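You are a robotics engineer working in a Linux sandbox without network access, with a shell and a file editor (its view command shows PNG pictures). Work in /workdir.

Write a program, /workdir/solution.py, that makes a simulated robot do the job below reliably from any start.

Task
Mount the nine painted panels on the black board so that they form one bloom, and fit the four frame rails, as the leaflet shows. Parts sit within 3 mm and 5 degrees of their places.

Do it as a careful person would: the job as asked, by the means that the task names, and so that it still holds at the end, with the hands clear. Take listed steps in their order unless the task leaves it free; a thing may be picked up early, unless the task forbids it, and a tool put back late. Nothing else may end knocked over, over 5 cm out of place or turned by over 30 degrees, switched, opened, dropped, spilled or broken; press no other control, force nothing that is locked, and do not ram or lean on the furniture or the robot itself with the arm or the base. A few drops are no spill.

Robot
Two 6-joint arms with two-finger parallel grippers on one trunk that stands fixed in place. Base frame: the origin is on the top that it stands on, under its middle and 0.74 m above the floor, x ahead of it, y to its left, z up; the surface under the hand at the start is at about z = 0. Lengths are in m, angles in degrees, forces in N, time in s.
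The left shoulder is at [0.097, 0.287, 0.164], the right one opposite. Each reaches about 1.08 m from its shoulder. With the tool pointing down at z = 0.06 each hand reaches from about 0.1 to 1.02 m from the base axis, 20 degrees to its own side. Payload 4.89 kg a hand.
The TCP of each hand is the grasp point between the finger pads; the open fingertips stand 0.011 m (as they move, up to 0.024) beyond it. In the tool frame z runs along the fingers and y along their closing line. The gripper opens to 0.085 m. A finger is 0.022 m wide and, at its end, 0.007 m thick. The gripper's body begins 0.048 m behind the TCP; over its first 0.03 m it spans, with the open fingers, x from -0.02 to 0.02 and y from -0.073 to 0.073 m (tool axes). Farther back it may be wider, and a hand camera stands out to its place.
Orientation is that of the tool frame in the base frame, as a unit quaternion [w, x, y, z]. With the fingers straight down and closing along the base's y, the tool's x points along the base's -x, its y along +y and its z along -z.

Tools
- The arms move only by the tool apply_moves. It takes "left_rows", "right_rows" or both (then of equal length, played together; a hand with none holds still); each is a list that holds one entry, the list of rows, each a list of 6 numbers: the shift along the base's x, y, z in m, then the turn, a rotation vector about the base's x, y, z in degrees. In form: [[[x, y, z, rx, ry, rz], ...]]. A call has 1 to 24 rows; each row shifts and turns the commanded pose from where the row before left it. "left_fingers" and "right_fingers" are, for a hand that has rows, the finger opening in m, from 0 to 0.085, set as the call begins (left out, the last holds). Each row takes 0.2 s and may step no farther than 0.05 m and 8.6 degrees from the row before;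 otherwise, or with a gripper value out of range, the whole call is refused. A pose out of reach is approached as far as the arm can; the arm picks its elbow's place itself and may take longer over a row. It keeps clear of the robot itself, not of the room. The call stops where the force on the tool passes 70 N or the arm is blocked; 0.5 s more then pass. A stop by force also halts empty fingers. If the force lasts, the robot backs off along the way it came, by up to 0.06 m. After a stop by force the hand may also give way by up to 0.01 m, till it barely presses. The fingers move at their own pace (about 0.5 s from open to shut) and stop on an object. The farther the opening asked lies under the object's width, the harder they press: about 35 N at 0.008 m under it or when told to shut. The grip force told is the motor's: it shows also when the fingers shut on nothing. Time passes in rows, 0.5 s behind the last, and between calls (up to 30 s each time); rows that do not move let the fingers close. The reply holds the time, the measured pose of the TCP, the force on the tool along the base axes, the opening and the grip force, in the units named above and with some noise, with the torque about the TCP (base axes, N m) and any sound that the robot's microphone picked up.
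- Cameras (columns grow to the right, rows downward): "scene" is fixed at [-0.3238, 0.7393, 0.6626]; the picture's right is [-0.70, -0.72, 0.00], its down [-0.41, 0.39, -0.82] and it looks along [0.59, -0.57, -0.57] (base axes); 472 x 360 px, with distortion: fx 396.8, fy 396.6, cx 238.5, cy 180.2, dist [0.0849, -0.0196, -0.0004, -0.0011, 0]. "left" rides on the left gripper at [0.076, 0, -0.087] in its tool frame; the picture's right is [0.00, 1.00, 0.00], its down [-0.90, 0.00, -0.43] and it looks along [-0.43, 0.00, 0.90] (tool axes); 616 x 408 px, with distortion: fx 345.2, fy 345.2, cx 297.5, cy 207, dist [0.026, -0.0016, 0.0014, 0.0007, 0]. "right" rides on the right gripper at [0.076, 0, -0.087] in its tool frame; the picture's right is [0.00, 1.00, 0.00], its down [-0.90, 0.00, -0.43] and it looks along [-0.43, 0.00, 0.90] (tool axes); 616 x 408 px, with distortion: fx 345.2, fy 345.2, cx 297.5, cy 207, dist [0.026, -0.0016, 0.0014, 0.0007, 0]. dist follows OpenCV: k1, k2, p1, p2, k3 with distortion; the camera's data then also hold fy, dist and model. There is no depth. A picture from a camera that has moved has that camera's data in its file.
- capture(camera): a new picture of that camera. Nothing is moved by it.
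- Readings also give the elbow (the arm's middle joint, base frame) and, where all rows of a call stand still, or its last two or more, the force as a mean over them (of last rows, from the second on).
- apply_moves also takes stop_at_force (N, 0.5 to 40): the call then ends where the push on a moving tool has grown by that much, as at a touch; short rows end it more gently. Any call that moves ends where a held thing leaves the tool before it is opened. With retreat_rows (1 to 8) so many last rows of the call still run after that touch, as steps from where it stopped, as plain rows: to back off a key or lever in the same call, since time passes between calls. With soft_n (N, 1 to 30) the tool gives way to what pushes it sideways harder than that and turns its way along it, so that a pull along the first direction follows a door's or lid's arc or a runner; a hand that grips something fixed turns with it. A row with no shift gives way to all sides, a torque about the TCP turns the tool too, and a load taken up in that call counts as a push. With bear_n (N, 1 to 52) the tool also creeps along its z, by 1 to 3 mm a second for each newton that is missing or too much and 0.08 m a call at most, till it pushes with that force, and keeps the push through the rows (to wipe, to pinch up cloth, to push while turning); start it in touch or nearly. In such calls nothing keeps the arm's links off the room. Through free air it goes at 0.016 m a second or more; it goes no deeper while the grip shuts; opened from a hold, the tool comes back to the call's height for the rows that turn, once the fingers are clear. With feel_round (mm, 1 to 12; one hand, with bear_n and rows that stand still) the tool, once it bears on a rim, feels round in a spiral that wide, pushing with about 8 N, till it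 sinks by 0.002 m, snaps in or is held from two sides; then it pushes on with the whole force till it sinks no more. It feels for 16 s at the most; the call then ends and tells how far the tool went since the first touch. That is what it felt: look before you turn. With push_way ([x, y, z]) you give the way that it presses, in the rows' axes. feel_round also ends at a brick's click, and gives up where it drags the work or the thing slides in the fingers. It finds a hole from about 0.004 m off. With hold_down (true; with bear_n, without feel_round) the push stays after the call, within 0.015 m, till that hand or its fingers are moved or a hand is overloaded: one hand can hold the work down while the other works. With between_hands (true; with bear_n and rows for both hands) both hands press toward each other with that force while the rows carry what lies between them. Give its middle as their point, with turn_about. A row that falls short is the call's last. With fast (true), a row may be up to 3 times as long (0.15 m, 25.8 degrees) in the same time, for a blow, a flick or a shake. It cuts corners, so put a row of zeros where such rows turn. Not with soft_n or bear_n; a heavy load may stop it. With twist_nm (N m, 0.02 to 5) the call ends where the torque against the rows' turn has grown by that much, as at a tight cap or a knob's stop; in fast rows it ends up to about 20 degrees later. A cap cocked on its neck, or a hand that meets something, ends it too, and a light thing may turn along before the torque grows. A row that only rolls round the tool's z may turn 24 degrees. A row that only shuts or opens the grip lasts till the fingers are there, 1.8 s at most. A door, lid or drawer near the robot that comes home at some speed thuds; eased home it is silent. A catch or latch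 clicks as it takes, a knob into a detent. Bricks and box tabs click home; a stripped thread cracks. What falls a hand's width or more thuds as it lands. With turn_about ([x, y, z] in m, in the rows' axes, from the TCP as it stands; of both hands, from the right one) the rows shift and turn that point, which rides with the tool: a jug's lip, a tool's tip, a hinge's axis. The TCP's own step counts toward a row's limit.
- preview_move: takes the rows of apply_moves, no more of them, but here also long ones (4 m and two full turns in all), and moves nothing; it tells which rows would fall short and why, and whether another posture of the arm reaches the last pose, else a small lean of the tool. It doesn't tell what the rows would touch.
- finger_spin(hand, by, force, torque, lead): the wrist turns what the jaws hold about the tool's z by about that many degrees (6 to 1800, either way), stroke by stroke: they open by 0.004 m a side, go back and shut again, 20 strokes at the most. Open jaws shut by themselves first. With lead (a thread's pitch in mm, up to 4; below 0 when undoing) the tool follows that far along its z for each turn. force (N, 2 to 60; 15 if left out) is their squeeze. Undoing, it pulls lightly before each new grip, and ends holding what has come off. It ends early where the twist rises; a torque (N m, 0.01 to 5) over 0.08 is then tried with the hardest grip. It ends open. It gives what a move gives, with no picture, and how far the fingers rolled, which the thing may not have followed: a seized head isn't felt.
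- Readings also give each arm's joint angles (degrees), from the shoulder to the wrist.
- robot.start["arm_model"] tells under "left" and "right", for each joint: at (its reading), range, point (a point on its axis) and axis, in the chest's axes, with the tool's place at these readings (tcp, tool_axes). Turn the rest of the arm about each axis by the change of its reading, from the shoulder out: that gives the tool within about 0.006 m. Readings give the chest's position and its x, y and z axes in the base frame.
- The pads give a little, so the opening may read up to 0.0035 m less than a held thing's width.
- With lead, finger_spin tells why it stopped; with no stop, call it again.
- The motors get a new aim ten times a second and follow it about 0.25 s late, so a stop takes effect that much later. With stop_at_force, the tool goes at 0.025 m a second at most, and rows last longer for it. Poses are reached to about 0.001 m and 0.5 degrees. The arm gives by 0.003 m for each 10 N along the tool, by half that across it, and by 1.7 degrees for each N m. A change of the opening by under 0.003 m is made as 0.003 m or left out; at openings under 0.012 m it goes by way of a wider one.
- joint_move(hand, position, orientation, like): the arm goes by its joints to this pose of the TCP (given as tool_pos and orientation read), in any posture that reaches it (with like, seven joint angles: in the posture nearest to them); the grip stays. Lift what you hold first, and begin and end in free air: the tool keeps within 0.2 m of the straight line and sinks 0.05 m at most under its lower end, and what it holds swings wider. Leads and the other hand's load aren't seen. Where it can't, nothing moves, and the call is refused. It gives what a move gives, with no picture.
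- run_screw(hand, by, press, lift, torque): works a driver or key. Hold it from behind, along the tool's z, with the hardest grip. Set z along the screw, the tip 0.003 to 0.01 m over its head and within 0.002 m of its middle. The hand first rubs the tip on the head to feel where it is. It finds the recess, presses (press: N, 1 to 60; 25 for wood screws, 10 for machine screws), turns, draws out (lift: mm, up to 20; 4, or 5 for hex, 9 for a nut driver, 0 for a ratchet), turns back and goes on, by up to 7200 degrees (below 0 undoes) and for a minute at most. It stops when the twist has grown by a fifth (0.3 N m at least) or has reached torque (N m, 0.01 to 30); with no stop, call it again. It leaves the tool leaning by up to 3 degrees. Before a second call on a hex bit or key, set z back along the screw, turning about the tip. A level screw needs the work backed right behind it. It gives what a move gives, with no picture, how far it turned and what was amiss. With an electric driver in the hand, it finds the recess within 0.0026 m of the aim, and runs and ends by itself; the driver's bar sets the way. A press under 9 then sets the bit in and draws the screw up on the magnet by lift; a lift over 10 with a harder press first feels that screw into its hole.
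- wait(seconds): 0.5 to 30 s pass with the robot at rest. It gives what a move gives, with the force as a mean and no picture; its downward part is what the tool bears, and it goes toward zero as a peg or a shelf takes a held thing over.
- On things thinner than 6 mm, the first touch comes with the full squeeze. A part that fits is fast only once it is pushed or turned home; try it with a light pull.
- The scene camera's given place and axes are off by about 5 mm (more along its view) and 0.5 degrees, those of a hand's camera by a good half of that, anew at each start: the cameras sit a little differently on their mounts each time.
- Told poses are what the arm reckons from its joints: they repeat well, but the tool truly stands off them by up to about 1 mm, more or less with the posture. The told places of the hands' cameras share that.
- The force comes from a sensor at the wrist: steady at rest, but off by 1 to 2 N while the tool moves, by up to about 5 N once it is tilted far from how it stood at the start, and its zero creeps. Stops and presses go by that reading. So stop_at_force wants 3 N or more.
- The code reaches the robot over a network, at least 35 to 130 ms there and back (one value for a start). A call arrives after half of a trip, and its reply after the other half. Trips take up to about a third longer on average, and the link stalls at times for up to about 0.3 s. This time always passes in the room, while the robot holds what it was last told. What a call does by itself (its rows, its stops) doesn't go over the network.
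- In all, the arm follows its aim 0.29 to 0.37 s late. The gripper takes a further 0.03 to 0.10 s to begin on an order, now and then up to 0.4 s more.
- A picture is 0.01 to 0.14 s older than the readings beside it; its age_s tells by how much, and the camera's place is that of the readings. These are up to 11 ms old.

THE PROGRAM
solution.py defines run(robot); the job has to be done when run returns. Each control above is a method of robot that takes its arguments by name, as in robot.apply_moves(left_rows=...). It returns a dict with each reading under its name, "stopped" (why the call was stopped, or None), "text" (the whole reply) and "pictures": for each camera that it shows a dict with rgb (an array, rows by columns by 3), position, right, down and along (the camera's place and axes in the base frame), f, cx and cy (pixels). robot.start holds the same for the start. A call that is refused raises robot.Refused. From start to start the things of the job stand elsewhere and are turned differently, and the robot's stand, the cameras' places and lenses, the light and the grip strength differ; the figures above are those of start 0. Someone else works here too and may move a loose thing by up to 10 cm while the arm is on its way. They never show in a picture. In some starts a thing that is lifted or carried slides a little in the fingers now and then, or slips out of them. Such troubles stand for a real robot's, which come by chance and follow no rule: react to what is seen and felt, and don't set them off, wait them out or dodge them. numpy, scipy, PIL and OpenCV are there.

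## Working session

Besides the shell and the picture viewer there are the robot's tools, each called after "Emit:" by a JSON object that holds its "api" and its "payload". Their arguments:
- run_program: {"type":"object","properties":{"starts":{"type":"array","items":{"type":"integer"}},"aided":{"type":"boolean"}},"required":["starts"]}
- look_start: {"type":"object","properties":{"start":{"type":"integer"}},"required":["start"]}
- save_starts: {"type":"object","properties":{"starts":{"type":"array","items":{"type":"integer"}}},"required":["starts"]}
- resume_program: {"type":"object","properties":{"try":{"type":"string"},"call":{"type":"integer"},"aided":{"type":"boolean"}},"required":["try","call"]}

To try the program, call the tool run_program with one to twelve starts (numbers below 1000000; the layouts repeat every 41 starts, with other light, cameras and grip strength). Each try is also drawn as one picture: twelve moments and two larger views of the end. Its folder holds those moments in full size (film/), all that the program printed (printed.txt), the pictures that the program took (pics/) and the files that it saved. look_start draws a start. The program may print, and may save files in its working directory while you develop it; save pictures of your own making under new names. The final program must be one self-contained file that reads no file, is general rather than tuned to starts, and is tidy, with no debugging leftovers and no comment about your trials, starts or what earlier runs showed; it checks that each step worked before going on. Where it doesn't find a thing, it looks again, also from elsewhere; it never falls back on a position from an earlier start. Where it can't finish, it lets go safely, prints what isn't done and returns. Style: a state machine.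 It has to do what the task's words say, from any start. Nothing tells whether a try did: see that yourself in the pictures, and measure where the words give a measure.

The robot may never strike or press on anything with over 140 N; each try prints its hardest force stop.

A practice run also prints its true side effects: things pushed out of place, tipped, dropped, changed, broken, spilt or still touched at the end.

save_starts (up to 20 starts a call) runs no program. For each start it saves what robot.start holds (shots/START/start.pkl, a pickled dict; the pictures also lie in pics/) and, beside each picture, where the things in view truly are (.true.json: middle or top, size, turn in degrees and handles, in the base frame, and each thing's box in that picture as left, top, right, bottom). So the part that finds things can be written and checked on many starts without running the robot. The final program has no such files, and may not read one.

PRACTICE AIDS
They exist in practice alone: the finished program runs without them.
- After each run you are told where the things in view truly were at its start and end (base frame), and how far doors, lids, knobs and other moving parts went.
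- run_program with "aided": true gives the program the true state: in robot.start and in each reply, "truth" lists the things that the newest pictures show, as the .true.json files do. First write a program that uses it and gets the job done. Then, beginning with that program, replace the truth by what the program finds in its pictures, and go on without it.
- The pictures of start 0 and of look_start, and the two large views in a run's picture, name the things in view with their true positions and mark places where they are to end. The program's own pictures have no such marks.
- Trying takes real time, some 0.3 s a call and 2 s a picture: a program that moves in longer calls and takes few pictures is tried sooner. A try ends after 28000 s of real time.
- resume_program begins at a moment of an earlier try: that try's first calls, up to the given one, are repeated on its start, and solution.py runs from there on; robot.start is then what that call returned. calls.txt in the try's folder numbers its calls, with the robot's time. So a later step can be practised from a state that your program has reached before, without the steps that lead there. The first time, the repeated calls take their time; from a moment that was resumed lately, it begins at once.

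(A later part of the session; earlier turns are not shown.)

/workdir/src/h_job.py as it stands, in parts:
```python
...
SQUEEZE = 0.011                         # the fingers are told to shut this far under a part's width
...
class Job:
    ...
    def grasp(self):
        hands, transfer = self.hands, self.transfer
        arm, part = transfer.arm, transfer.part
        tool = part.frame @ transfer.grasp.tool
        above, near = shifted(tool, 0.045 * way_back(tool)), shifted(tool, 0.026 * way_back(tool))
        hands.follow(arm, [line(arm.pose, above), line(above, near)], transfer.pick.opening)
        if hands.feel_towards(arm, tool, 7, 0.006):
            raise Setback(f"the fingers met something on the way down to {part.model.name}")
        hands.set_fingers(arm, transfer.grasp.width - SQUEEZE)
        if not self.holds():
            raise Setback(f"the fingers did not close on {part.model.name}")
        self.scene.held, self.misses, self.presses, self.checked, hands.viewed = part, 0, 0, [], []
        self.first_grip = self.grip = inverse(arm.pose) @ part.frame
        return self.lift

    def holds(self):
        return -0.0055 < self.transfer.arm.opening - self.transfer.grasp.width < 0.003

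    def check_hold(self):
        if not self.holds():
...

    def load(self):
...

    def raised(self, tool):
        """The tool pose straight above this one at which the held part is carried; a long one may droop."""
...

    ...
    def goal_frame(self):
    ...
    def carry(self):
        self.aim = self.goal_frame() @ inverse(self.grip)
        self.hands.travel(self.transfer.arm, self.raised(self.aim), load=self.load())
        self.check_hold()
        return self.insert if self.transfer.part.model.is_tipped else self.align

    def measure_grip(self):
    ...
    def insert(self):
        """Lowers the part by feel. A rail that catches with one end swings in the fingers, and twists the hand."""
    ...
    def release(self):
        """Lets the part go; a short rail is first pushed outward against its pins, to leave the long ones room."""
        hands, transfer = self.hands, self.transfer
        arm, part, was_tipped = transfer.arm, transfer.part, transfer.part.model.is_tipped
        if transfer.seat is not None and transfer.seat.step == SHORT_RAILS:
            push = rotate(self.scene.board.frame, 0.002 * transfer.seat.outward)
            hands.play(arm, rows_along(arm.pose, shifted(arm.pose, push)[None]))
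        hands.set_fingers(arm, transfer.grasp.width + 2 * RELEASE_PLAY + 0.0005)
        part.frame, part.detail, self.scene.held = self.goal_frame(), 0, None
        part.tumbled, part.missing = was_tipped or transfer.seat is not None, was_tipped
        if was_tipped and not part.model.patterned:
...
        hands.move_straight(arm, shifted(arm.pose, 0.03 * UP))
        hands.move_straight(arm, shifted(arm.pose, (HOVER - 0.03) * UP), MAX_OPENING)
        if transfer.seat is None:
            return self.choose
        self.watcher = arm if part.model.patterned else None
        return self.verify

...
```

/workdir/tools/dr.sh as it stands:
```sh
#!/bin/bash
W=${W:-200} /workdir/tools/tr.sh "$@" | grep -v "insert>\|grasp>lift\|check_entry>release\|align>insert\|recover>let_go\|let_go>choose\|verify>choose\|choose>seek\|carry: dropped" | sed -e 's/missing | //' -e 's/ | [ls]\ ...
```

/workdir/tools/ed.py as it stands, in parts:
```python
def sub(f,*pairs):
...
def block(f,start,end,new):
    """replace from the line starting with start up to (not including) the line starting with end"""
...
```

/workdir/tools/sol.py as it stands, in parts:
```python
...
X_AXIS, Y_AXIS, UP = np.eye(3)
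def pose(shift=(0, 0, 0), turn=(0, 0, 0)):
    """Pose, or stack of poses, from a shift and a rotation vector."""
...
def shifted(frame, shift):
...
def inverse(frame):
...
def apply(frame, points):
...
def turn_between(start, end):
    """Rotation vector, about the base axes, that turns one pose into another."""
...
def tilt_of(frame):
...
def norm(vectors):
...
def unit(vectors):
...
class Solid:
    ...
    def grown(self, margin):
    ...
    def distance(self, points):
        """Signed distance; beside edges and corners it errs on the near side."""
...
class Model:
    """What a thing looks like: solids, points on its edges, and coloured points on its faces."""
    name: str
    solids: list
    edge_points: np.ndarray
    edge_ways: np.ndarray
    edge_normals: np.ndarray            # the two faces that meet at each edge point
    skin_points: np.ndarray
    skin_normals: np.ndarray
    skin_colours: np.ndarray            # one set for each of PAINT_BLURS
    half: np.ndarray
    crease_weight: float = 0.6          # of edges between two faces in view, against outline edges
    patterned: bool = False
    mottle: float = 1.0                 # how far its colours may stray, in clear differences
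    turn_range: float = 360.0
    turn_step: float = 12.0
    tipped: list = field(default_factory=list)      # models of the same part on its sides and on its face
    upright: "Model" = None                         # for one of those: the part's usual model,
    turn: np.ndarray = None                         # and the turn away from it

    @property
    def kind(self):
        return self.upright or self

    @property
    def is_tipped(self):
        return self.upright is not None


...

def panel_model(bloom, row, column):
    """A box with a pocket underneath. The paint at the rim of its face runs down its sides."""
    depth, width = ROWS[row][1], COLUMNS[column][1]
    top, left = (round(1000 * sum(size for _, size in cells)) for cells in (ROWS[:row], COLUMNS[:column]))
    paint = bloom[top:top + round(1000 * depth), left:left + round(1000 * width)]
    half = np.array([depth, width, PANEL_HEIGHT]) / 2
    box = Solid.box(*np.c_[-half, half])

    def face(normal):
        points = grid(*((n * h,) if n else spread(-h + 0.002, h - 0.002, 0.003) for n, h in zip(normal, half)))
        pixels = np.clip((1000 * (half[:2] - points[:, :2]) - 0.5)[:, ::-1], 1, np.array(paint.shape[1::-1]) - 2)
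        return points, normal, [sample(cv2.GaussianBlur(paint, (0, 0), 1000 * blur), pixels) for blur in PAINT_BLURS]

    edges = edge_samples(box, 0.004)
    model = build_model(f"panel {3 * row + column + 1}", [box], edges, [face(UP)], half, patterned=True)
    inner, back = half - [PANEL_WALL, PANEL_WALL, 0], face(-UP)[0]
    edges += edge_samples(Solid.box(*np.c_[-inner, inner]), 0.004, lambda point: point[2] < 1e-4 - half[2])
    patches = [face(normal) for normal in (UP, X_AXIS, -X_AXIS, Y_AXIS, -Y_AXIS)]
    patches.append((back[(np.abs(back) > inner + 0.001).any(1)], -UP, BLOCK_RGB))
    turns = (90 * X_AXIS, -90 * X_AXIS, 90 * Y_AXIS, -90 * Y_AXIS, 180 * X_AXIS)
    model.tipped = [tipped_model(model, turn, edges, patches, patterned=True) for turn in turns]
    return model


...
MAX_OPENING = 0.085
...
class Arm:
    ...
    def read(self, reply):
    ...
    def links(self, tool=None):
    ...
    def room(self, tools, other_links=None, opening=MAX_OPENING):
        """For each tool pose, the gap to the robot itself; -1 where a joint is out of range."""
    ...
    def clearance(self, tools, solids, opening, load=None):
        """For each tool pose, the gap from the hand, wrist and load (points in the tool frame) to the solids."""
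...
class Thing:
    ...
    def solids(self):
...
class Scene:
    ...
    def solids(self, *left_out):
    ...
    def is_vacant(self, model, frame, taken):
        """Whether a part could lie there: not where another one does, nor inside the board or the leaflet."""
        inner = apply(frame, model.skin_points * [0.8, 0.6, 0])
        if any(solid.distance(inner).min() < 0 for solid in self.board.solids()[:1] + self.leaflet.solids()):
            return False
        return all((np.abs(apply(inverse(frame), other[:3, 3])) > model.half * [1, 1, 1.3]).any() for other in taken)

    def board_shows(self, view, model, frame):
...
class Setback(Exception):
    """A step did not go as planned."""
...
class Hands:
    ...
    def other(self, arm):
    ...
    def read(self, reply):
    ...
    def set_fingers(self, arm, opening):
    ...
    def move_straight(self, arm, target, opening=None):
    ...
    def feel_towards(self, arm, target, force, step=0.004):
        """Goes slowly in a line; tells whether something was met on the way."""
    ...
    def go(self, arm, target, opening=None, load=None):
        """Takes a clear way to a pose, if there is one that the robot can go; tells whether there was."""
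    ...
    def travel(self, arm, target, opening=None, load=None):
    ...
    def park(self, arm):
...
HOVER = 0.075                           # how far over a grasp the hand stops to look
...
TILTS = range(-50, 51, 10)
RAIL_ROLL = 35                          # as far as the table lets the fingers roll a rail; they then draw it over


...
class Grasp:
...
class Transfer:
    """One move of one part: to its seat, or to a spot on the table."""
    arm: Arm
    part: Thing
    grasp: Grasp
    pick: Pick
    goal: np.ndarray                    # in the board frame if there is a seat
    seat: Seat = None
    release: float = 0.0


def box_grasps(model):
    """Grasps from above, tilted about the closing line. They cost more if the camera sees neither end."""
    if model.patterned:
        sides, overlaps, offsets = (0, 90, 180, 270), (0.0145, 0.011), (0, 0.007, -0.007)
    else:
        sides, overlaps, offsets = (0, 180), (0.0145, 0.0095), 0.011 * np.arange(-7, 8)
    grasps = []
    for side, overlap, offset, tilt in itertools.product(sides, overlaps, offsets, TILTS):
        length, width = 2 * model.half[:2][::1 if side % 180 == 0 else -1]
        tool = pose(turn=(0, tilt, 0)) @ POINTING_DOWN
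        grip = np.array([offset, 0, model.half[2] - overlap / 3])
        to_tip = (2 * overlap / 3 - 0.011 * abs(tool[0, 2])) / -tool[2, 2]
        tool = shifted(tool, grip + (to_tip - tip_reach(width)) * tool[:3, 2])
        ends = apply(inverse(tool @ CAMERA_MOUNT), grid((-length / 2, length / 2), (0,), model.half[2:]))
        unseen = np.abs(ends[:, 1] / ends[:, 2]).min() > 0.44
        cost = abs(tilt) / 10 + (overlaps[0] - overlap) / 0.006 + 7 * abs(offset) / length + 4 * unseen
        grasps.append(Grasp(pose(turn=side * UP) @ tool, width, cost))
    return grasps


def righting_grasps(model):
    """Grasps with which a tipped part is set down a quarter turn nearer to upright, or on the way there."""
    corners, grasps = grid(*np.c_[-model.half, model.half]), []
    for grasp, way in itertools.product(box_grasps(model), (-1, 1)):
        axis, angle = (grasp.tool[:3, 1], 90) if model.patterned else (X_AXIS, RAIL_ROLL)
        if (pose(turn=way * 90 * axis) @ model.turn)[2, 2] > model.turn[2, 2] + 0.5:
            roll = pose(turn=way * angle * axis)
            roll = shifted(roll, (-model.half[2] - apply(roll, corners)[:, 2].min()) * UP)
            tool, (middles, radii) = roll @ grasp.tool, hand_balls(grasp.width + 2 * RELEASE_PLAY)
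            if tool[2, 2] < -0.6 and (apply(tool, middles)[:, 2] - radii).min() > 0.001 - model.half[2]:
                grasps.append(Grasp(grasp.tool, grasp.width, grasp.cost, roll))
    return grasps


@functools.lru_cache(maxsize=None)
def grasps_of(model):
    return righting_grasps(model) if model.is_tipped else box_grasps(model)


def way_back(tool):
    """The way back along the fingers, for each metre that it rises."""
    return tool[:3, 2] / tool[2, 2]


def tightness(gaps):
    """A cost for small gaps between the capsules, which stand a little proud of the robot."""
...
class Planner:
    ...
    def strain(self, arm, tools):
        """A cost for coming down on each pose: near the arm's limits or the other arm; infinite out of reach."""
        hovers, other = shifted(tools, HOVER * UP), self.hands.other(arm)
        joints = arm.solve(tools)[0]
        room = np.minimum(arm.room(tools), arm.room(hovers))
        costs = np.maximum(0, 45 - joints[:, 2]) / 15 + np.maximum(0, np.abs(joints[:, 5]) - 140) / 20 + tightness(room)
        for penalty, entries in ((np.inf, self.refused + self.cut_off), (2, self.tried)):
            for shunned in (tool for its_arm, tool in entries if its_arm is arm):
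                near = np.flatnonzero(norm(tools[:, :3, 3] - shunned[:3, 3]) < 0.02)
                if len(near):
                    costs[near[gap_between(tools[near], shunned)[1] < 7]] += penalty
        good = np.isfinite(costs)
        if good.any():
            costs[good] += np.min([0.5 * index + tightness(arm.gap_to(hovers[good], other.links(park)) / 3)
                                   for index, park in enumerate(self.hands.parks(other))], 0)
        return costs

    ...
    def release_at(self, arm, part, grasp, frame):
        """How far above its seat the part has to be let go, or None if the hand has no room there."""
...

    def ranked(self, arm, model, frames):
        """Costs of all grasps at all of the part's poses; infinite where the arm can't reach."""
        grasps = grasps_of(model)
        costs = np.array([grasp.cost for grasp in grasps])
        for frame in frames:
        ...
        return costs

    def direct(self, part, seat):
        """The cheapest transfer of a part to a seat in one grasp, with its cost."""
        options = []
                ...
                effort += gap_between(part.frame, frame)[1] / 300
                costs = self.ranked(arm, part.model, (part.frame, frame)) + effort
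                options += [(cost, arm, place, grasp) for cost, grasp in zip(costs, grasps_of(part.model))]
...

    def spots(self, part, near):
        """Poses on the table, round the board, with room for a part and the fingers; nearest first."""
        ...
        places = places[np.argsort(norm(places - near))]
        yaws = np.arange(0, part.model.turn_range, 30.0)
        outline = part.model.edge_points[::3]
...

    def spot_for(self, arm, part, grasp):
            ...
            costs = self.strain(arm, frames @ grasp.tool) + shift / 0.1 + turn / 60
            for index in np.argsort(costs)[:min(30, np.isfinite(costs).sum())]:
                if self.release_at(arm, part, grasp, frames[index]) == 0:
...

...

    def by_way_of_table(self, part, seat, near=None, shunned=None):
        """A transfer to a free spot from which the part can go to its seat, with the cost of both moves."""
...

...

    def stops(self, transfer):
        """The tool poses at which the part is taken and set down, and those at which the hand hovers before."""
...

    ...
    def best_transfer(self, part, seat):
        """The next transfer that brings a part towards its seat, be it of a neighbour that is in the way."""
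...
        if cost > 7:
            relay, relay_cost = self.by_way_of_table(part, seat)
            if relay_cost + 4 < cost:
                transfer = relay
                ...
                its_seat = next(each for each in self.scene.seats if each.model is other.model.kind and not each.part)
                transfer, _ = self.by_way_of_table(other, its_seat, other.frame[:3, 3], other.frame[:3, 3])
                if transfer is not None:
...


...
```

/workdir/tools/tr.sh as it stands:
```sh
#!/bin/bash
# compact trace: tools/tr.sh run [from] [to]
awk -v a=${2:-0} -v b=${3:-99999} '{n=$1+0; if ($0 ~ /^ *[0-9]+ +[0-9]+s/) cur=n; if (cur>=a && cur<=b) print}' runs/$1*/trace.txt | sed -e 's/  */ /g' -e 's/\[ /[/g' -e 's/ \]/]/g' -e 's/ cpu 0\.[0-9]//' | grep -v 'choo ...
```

```bash
cd /workdir && cat > /tmp/e.py <<'EOF'
import sys; sys.path.insert(0,'/workdir/tools')
from ed import *
block('b_models','    tipped: list = field','    @property','''    tipped: list = field(default_factory=list)      # models of the same part on its sides and on its face
    upright: "Model" = None                         # for one of those: the part's usual model,
    turn: np.ndarray = field(default_factory=pose)  # and the turn away from it

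''')
sub('b_models','''def panel_model(''','''def level_guise(model, frame):
    """Of a part's models the one, with its pose, that shows the part at this pose as most nearly level."""
    options = [(guise, frame @ model.turn @ inverse(guise.turn)) for guise in [model.kind] + model.kind.tipped]
    return min(options, key=lambda option: tilt_of(option[1]))


def panel_model(''')
sub('e_scene','''        """Whether a part could lie there: not where another one does, nor inside the board or the leaflet."""
        inner = apply(frame, model.skin_points * [0.8, 0.6, 0])
        if any(solid.distance(inner).min() < 0 for solid in self.board.solids()[:1] + self.leaflet.solids()):
            return False
''','''        """Whether a part could lie there: not where another one does, nor inside the board or the leaflet."""
        inner = apply(frame, model.skin_points * [0.8, 0.6, 0])
        parts = [solid.grown(-0.004) for part in self.parts if not part.missing for solid in part.solids()]
        if any(solid.distance(inner).min() < 0 for solid in self.board.solids()[:1] + self.leaflet.solids() + parts):
            return False
''')
sub('g_grasps','''RAIL_ROLL = 35                          # as far as the table lets the fingers roll a rail; they then draw it over
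''','''HANDOVER_HEIGHT = 0.07
''',
'''    """One move of one part: to its seat, or to a spot on the table."""''','''    """One move of one part: to its seat, to a spot on the table, or to the other hand."""''',
'''    release: float = 0.0
''','''    release: float = 0.0
    then: "Transfer" = None             # the other hand's move
''',
'''def box_grasps(model):''','''@functools.lru_cache(maxsize=None)
def grasps_of(model):''',
'''        costs = np.maximum(0, 45 - joints[:, 2]) / 15 + np.maximum(0, np.abs(joints[:, 5]) - 140) / 20 + tightness(room)
''','''        costs = np.maximum(0, 45 - joints[:, 2]) / 15 + np.maximum(0, np.abs(joints[:, 5]) - 140) / 20
        costs += np.where(tools[:, 2, 2] < -0.6, tightness(room), np.inf)
''',
'''    def ranked(self, arm, model, frames):
        """Costs of all grasps at all of the part's poses; infinite where the arm can't reach."""
        grasps = grasps_of(model)
''','''    def ranked(self, arm, grasps, frames):
        """Costs of the grasps at all of the part's poses; infinite where the arm can't reach."""
''',
'self.ranked(arm, part.model, (part.frame, frame))','self.ranked(arm, grasps_of(part.model), (part.frame, frame))',
'np.arange(0, part.model.turn_range, 30.0)','np.arange(0, 360 if part.model.is_tipped else part.model.turn_range, 30.0)',
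'''        transfer, cost = (None, np.inf) if part.model.is_tipped else self.direct(part, seat)
''','''        transfer, cost = self.righting(part) if part.model.is_tipped else self.direct(part, seat)
''',
'''self.by_way_of_table(part, seat)
''','''self.relay(part, seat)
''',
'self.by_way_of_table(other, its_seat, other.frame[:3, 3], other.frame[:3, 3])','self.relay(other, its_seat, aside=True)')
block('g_grasps','def righting_grasps','def way_back','''def righting_grasps(model):
    """Grasps with which a tipped part can be set down a quarter turn nearer to upright."""
    grasps = []
    for axis in (X_AXIS, -X_AXIS, Y_AXIS, -Y_AXIS)[:4 if model.patterned else 2]:
        quarter = pose(turn=90 * axis)
        guise, frame = level_guise(model, quarter)
        if guise.turn[2, 2] > model.turn[2, 2] + 0.5:
            roll = shifted(quarter, (guise.half[2] - model.half[2]) * UP)
            grasps += [Grasp(inverse(quarter) @ frame @ each.tool, each.width, each.cost, roll)
                       for each in grasps_of(guise)]
    return grasps


def in_order(costs):
    """The indices of the finite costs, cheapest first."""
    return np.argsort(costs)[:np.isfinite(costs).sum()]


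''')
sub('g_grasps','for index in np.argsort(costs)[:min(30, np.isfinite(costs).sum())]:','for index in in_order(costs)[:30]:')
block('g_grasps','    def by_way_of_table','    def stops','''    def picks(self, part, grasps):
        """By arm and grasp, the cheapest ways of taking a part where it lies, and their costs."""
        picks, costs = {}, {}
        for arm in self.hands.arms:
            ranked = self.ranked(arm, grasps, [part.frame])
            options = ((index, self.pick(arm, part, grasps[index])) for index in in_order(ranked))
            for index, pick in itertools.islice((option for option in options if option[1] is not None), 24):
                picks[arm, grasps[index]], costs[arm, grasps[index]] = pick, ranked[index] + pick.cost
        return picks, costs

    def cheapest(self, frame, costs):
        """Of the (arm, grasp) keys, the cheapest with which a part is set down at this spot, and its cost."""
        best = None, np.inf
        for arm in self.hands.arms:
            keys = [key for key in costs if key[0] is arm]
            if keys:
                tools = frame @ np.array([grasp.roll @ grasp.tool for _, grasp in keys])
                totals = [costs[key] for key in keys] + self.strain(arm, tools)
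                if totals.min() < best[1]:
                    best = keys[totals.argmin()], totals.min()
        return best

    def to_table(self, part, grasps, onward=None, aside=False):
        """A transfer to a free spot, from which one of the onward grasps can take the part; with the cost of both."""
        (picks, costs), best = self.picks(part, grasps), (None, np.inf)
        near = part.frame[:3, 3] if aside else (part.frame[:3, 3] + self.scene.board.frame[:3, 3]) / 2
        for count, spot in enumerate(self.spots(part, near) if picks else ()):
            if best[0] is not None and count > 150:
                break
            if aside and norm(spot[:3, 3] - near) < 0.06:
                continue
            key, cost = self.cheapest(spot, costs)
            cost += norm(spot[:3, 3] - near) / 0.15 + (0 if onward is None else self.cheapest(spot, onward)[1])
            if cost < best[1] and self.release_at(key[0], part, key[1], spot @ key[1].roll) == 0:
                best = Transfer(key[0], part, key[1], picks[key], spot @ key[1].roll), cost
        return best

    def relay(self, part, seat, aside=False):
        """A transfer to a spot from which the part can be righted or go to its seat, with the cost of both moves."""
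        grasps, onward = grasps_of(part.model), {}
        if part.model.is_tipped:
            takes = [Grasp(each.tool, each.width, each.cost) for each in righting_grasps(part.model)]
            onward = {(arm, take): take.cost for arm in self.hands.arms for take in takes if take.tool[2, 2] < -0.6}
            return self.to_table(part, grasps, onward or None, aside)
        for arm, place in itertools.product(self.hands.arms, seat.places):
            if arm.board is not None:
                frame = self.scene.board.frame @ place
                costs = self.ranked(arm, grasps, [frame])
                usable = (i for i in in_order(costs) if self.release_at(arm, part, grasps[i], frame) is not None)
                for index in itertools.islice(usable, 12):
                    onward[arm, grasps[index]] = min(costs[index], onward.get((arm, grasps[index]), np.inf))
        return self.to_table(part, grasps, onward, aside)

    def righting(self, part):
        """A transfer that turns a tipped part a quarter turn, with its cost; None leaves the cost infinite."""
        grasps = righting_grasps(part.model)
        transfer, _ = self.to_table(part, grasps) if part.model.patterned else self.handover(part, grasps)
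        return transfer, np.inf if transfer is None else 0

    def handover(self, part, grasps):
        """A transfer that holds a rail out, half rolled, for the other hand to take it from the side; with its cost."""
        (picks, costs), best = self.picks(part, grasps_of(part.model)), (None, np.inf)
        roll, obstacles = grasps[0].roll, self.scene.obstacles(part)
        grasps = [grasp for grasp in grasps if grasp.roll is roll and abs(grasp.tool[0, 2]) < 0.01]
        for spot in itertools.islice(self.spots(part, np.array([0.35, 0, 0])), 200 if picks else 0):
            frame = spot @ pose(HANDOVER_HEIGHT * UP, turn_between(np.eye(4), roll) / 2)
            key, cost = self.cheapest(frame, costs)
            if cost < best[1]:
                giver, held = key[0], frame @ key[1].tool
                taker, tools = self.hands.other(giver), frame @ np.array([grasp.tool for grasp in grasps])
                totals = cost + self.ranked(taker, grasps, (frame, spot @ roll))
                totals += tightness(taker.room(tools, giver.links(held), 0.04) - 0.008)
                totals += tightness(taker.clearance(tools, obstacles, 0.04) - 0.008)
                totals += tightness(giver.clearance(held[None], obstacles, 0.04) - 0.008)
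                if totals.min() < best[1]:
                    then = Transfer(taker, part, grasps[totals.argmin()], None, spot @ roll)
                    best = Transfer(giver, part, key[1], picks[key], frame, then=then), totals.min()
        return best

''')
sub('h_job',
'''        self.hands.travel(self.transfer.arm, self.raised(self.aim), load=self.load())
        self.check_hold()
        return self.insert if self.transfer.part.model.is_tipped else self.align
''','''        is_passed = self.transfer.then is not None
        self.hands.travel(self.transfer.arm, self.aim if is_passed else self.raised(self.aim), load=self.load())
        self.check_hold()
        return self.hand_over if is_passed else self.insert if self.transfer.part.model.is_tipped else self.align

    def hand_over(self):
        """The other hand takes the rail from the side, and the first lets go and withdraws."""
        hands, giver, then = self.hands, self.transfer.arm, self.transfer.then
        frame = giver.pose @ self.grip
        tool = frame @ then.grasp.tool
        if not hands.go(then.arm, shifted(tool, 0.05 * way_back(tool)), then.grasp.width + 0.026):
            raise Setback(f"no clear way for the {then.arm.name} arm")
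        if hands.feel_towards(then.arm, tool, 7, 0.006):
            raise Setback(f"the fingers met something on the way to {then.part.model.name}")
        hands.set_fingers(then.arm, then.grasp.width - SQUEEZE)
        if not then.is_held():
            hands.move_straight(then.arm, shifted(tool, 0.05 * way_back(tool)), MAX_OPENING)
            raise Setback(f"the fingers did not close on {then.part.model.name}")
        hands.set_fingers(giver, self.transfer.grasp.width + 0.02)
        self.transfer, self.grip = then, inverse(then.arm.pose) @ frame
        hands.move_straight(giver, shifted(giver.pose, HOVER * way_back(giver.pose)))
        hands.park(giver)
        return self.carry
''',
'''        arm, part, was_tipped = transfer.arm, transfer.part, transfer.part.model.is_tipped
''','''        arm, part = transfer.arm, transfer.part
''',
'''        part.frame, part.detail, self.scene.held = self.goal_frame(), 0, None
        part.tumbled, part.missing = was_tipped or transfer.seat is not None, was_tipped
        if was_tipped and not part.model.patterned:
            hands.move_straight(arm, shifted(arm.pose, 0.018 * unit(part.frame[:3, 2] * [1, 1, 0]) + 0.003 * UP))
''','''        part.tumbled, part.detail = part.model.is_tipped or transfer.seat is not None, 0
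        part.model, part.frame = level_guise(part.model, self.goal_frame())
        part.evidence, self.scene.held = {part.model: 0}, None
''',
'''    def holds(self):
        return -0.0055 < self.transfer.arm.opening - self.transfer.grasp.width < 0.003

''','')
p='/workdir/src/h_job.py'; s=open(p).read(); s=s.replace('self.holds()','self.transfer.is_held()'); open(p,'w').write(s)
sub('g_grasps','''    then: "Transfer" = None             # the other hand's move
''','''    then: "Transfer" = None             # the other hand's move

    def is_held(self):
        return -0.0055 < self.arm.opening - self.grasp.width < 0.003
''')
EOF
python3 /tmp/e.py; grep -n "is_held" src/h_job.py; python3 tools/calls.py 026_start446 241 246 | cut -c1-200;  python3 tools/calls.py 026_start445 503 509 | cut -c1-200; tools/tr.sh 026_start445 495 510
```

```text
188:        if not self.transfer.is_held():
195:        if not self.transfer.is_held():
242:        if not then.is_held():
418:        if self.scene.held is None or transfer.seat is None or not self.transfer.is_held():
435:            if self.transfer.is_held():
241 preview_move every row is in reach
242 preview_move every row is in reach
243 preview_move every row is in reach
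244 445.8 left 24 [116.   29.6   0.  -37.9  56.  133. ] {'left_fingers': 0.055} -> [175.  224.4 156.1] [0.097, 0.761, 0.641, 0.016] F [-1.1, 0.0, 0.1] T [0.04, -0.17, 0.0] w 0.0547 0.1  []
245 450.9 left 22 [ 88.9  22.6 -23.9  21.9  51.6  50.8] {'left_fingers': 0.055} -> [262.8 247.9 132.2] [-0.328, 0.351, 0.868, -0.125] F [-0.2, 0.8, -1.3] T [-0.1, 0.11, 0.08] w 0.0547 0.1  []
246 preview_move every row is in reach
503 capture 
504 preview_move every row is in reach
505 preview_move every row is in reach
506 preview_move every row is in reach
507 989.7 left 8 [132.2  24.    3.6   6.5  25.4   2.6] {'left_fingers': 0.055} -> [520.8 207.1 120.2] [-0.492, 0.038, 0.858, -0.147] F [0.5, 0.0, 2.9] T [0.14, -0.33, -0.01] w 0.0548 0.1 stopped in ro
508 preview_move every row is in reach
509 995.3 left 23 [-177.   -15.6   35.1   43.6  -29.1  112.7] {'left_fingers': 0.085} -> [344.3 192.3 155.7] [0.11, 0.845, -0.487, 0.193] F [-0.8, 0.2, 0.0] T [0.02, -0.09, 0.08] w 0.0847 0.0  []
 495 964s verify>choose panel 1 err [-0.5 0.2 0.9] -0.0 tilt 0.4/0 | off [-0.6 0.6 0.9] [0.4 0.1 0.1] max 1.0 1.1
 497 964s cpu 1.4 plan>approach left panel 7 TIPPED3 at [0.352 0.162 0.01] w 0.038 tilt 40 cost 7.3 open 0.060 out 0.000 rel 0.0 RELAY [0.35 0.16 0.009]
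 497 971s cpu14.3 approach>choose err [8.4 4.5 7.3] -83.4 tilt 23.8/0
 503 971s plan>approach left panel 7 TIPPED1 at [0.359 0.165 0.016] w 0.033 tilt 50 cost 5.0 open 0.055 out 0.000 rel 0.0 RELAY [0.35 0.16 0.009]
 STOP 507 stopped in row 7 (left hand): the arm was blocked (hand on something outside); the commanded pose is now the measured one
approach: the left arm did not get through: stopped in row 7 (left hand): the arm was blocked (hand on something outside); the commanded pose is now the measured one
 507 990s recover>let_go 
 507 990s let_go>choose 
 507 990s choose>seek panel 7 try 8
 507 996s cpu 1.5 seek>choose missing | panel 7 [0.352 0.159 0.009] yaw 1 err [0.5 -0.7 0.] 0.3 tilt 0.0/0 | s[834, 415] l[71, 382] s[937, 757] l[423, 527]
```

```bash
cd /workdir; ls; wc -l src/*; ls runs | tail -5; cat tools/build.py tools/dev.py tools/drop.py
```

```text
pics
runs
shots
solution.py
src
start0
tools
v
   153 src/a_geometry.py
   210 src/b_models.py
   373 src/c_vision.py
   183 src/d_arm.py
   322 src/e_scene.py
   252 src/f_motion.py
   350 src/g_grasps.py
   458 src/h_job.py
  2301 total
026_start448
026_start449
027_start445
028_start445
029_start445
import glob,sys,os,base64,textwrap
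def source():
    s=''.join(open(f).read() for f in sorted(glob.glob('/workdir/src/*.py')))
    b=base64.b64encode(open('/workdir/v/bloom.webp','rb').read()).decode() if os.path.exists('/workdir/v/bloom.webp') else ''
    return s.replace('@BLOOM@','\n'.join(textwrap.wrap(b,116)))
if __name__=='__main__':
    s=source(); open('/workdir/tools/sol.py','w').write(s)
    if 'dev' in sys.argv: s+=open('/workdir/tools/dev.py').read()
    if 'drop' in sys.argv: s+=open('/workdir/tools/drop.py').read()
    if 'lib' not in sys.argv: open('/workdir/solution.py','w').write(s)


# ================= dev wrapper
import pickle, time as _time, traceback, functools
np.set_printoptions(precision=3, suppress=True, linewidth=170)
def mm(v): return np.round(np.asarray(v) * 1000, 1)
import builtins as _b
_out = []
def print(*a, **k): _out.append(' '.join(map(str, a)))
class Rec:
    def __init__(s, robot):
        s._r = robot; s.Refused = robot.Refused; s.start = robot.start; s.log = []; s.n = 0; s.truth = None; s.t = 0
    def __getattr__(s, name):
        def call(**kw):
            s.n += 1
            r = getattr(s._r, name)(**kw)
            e = {k: v for k, v in r.items() if k != 'pictures'}
            if r.get('pictures'):
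                e['pictures'] = {c: {k: (cv2.imencode('.png', np.asarray(v))[1] if k == 'rgb' else v) for k, v in p.items()} for c, p in r['pictures'].items()}
            if name == 'capture': s.truth = r.get('truth')
            s.t = r.get('time', s.t)
            s.log.append((name, kw, e))
            if name == 'preview_move' and 'every row is in reach' not in r['text']: print('   PREVIEW', s.n, r['text'][:260])
            if r.get('stopped') and 'changed by as much' not in r['stopped'] and 'it sank' not in r['stopped']: print('   STOP', s.n, r['stopped'][:160])
            return r
        return call
def _true(job, part, frame):
    if not job.robot.truth: return ''
    kind = 'painted panel' if part.model.patterned else part.model.name.replace(' rail', ' frame rail')
    ts = [t for t in job.robot.truth if t['name'] == kind and (not part.model.patterned or np.allclose(t['size'][1::-1], 2 * part.model.kind.half[:2], atol=6e-4))]
    if not ts: return 'notruth'
    t = min(ts, key=lambda t: norm(t['centre'] - frame[:3, 3])); R = part.model.turn_range
    return f"err {((frame[:3,3]-t['centre'])*1000).round(1)} {(yaw_of(frame)-t['yaw']-(90 if part.model.patterned else 0)+R/2)%R-R/2:.1f} tilt {tilt_of(frame):.1f}/{t['tilt']}"
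def _nm(m): return m.name + ('' if m is m.kind else f' TIPPED{m.kind.tipped.index(m)}')
def _trace(name):
    f = getattr(Job, name)
    @functools.wraps(f)
    def g(s):
        n0, c0 = s.robot.n, _time.process_time(); g0 = s.grip
        nxt = f(s); T = s.transfer; info = ''
        if name in ('find_board', 'calibrate', 'survey', 'seek'):
            info = 'missing ' + ','.join(t.model.name for t in [s.scene.board, s.scene.leaflet, s.scene.clock] + s.scene.parts if t.missing)
        if name == 'seek' and not s.part.missing: info += f' | {_nm(s.part.model)} {s.part.frame[:3,3]} yaw {yaw_of(s.part.frame):.0f} ' + _true(s, s.part, s.part.frame)
        if name in ('survey', 'seek'): info += ' | ' + ' '.join(p.model.name[0] + str([round(x) for x in p.evidence.values()]) for p in s.scene.loose() if not p.model.patterned)
        if name == 'find_board' and s.robot.truth and not s.scene.leaflet.missing: info += ' leaflet ' + str([mm(s.scene.leaflet.frame[:2,3] - t['centre'][:2]) for t in s.robot.truth if t['name'] == 'framing leaflet'])
        if name == 'calibrate': info += ''.join(f"\n      {a.name} {(inverse(CAMERA_MOUNT)@a.mount)[:3,3]*1000} {turn_between(np.eye(4),inverse(CAMERA_MOUNT)@a.mount)} " + ('none' if a.board is None else f"{a.board[:3,3]*1000} {turn_between(np.eye(4),a.board)}") for a in s.hands.arms)
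        if name == 'choose' and s.seat: info = f"{s.seat.name} try {s.seat.tries}"
        if name == 'plan': info = f"{T.arm.name} {_nm(T.part.model)} at {T.part.frame[:3,3]} w {T.grasp.width:.3f} tilt {np.degrees(np.arccos(-T.grasp.tool[2,2])):.0f} cost {T.grasp.cost:.1f} open {T.pick.opening:.3f} out {norm(T.pick.way_out):.3f} rel {T.release} {'SEAT' if T.seat else 'RELAY '+str(T.goal[:3,3])}"
        if name == 'approach': info = _true(s, T.part, T.part.frame)
        if name == 'verify': info = s.seat.name + ' ' + _true(s, s.part, s.part.frame) + ' ' + getattr(s, 'dbg', '')
        if name in ('insert', 'work_in'): info = f'dz {mm(T.arm.pose[2,3]-s.aim[2,3])} calls {s.robot.n-n0} F {T.arm.force}'
        if name == 'grasp': info = f"w {T.arm.opening:.4f} F {T.arm.force}"
        if name in ('align', 'check_entry') and g0 is not None:
            info = (f"B {mm(s.scene.board.frame[:2,3]-T.arm.board[:2,3])} {yaw_of(s.scene.board.frame)-yaw_of(T.arm.board):.2f} " if name == 'align' and T.arm.board is not None else '') + f"slid {mm(s.grip[:3,3]-g0[:3,3])} {turn_between(g0,s.grip).round(1)} rel {T.release} " + (getattr(s, 'dbg', '') + ' ' + _true(s, T.part, s._held) if name == 'check_entry' else _true(s, T.part, s._held))
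        s.dbg = ''
        if name not in ('lift', 'carry', 'release', 'rise') or nxt == s.recover: print(f"{n0:4d} {s.robot.t:5.0f}s cpu{_time.process_time()-c0:4.1f} {name}>{nxt and nxt.__name__} {info}")
        return nxt
    setattr(Job, name, g)
for _n in [n for n, f in vars(Job).items() if callable(f) and f.__code__.co_argcount == 1 and n not in ('run', 'goal_frame', 'holds', 'load', 'check_hold', 'held_grasp', 'measure_grip', 'stands_high')]: _trace(_n)
_se = seat_error
def seat_error(part, frame, seats):
    r = _se(part, frame, seats); d = inverse(_job.scene.board.frame); _job.dbg = f"| off {mm((d@frame)[:3,3]-(d@seats[0])[:3,3])} {turn_between(seats[0],frame).round(1)} max {r[0]*1000:.1f} {r[1]*1000:.1f}"
    return r
_fh = find_in_hand
def find_in_hand(view, *a):
    r = _fh(view, *a); _job._held = view.tool @ r[0]
    return r
def run(robot):
    global _job
    if 'left' not in (robot.start.get('pictures') or {}) or 'right' not in robot.start['pictures']:
        robot.start['pictures'] = {c: robot.capture(camera=c)['pictures'][c] for c in ('left', 'right')}
    rec = Rec(robot); _job = Job(rec)
    try: _job.run()
    except Exception: print(traceback.format_exc()); _b.print(traceback.format_exc()[-600:])
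    open('trace.txt', 'w').write('\n'.join(_out) + '\n')
    _b.print(rec.n, 'calls', rec.t, 's; misses', sum('check_entry>align' in l for l in _out), 'presses', sum('press>' in l for l in _out), '|', ' / '.join(l[:90] for l in _out if not l.startswith(' ') and not l[:1].isdigit())[:700])
    st = dict(robot.start)
    pickle.dump((st, rec.log), open('log.pkl', 'wb'))

# ================= dev scenario: let parts fall on purpose, tilted, so that they tumble
_dropped = []
_carry = Job.carry
def carry(s):
    T = s.transfer; arm, part = T.arm, T.part
    rng = np.random.default_rng(int(abs(s.robot.start['left_tool_pos'][0]) * 1e5) + len(_dropped))
    if part in _dropped or T.seat is None or (part.model.patterned and sum(p.model.patterned for p in _dropped) >= 4):
        return _carry(s)
    _dropped.append(part)
    for _ in range(30):
        over = rng.random() < OVER_BOARD
        here = s.scene.board.frame[:3, 3] + [*rng.uniform(-0.09, 0.09, 2), 0] if over else arm.pose[:3, 3] + [*rng.uniform(-0.04, 0.04, 2), 0]
        axis = arm.pose[:3, 1] if part.model.patterned else (arm.pose @ s.grip)[:3, 0]
        tool = pose(turn=axis * rng.choice([-1, 1]) * rng.uniform(*ANGLES)) @ arm.pose
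        tool[:3, 3] = [here[0], here[1], rng.uniform(0.085, 0.11)]
        if arm.room(tool[None])[0] > 0.01 and arm.clearance(tool[None], s.scene.obstacles(), 0.085, s.load())[0] > 0.005 and s.hands.go(arm, tool, load=s.load()):
            s.hands.set_fingers(arm, 0.085)
            print('   DROPPED', part.model.name, 'over board' if over else '')
            raise Setback('dropped')
    return _carry(s)
Job.carry = carry
OVER_BOARD, ANGLES = 0.0, (35, 60)
```

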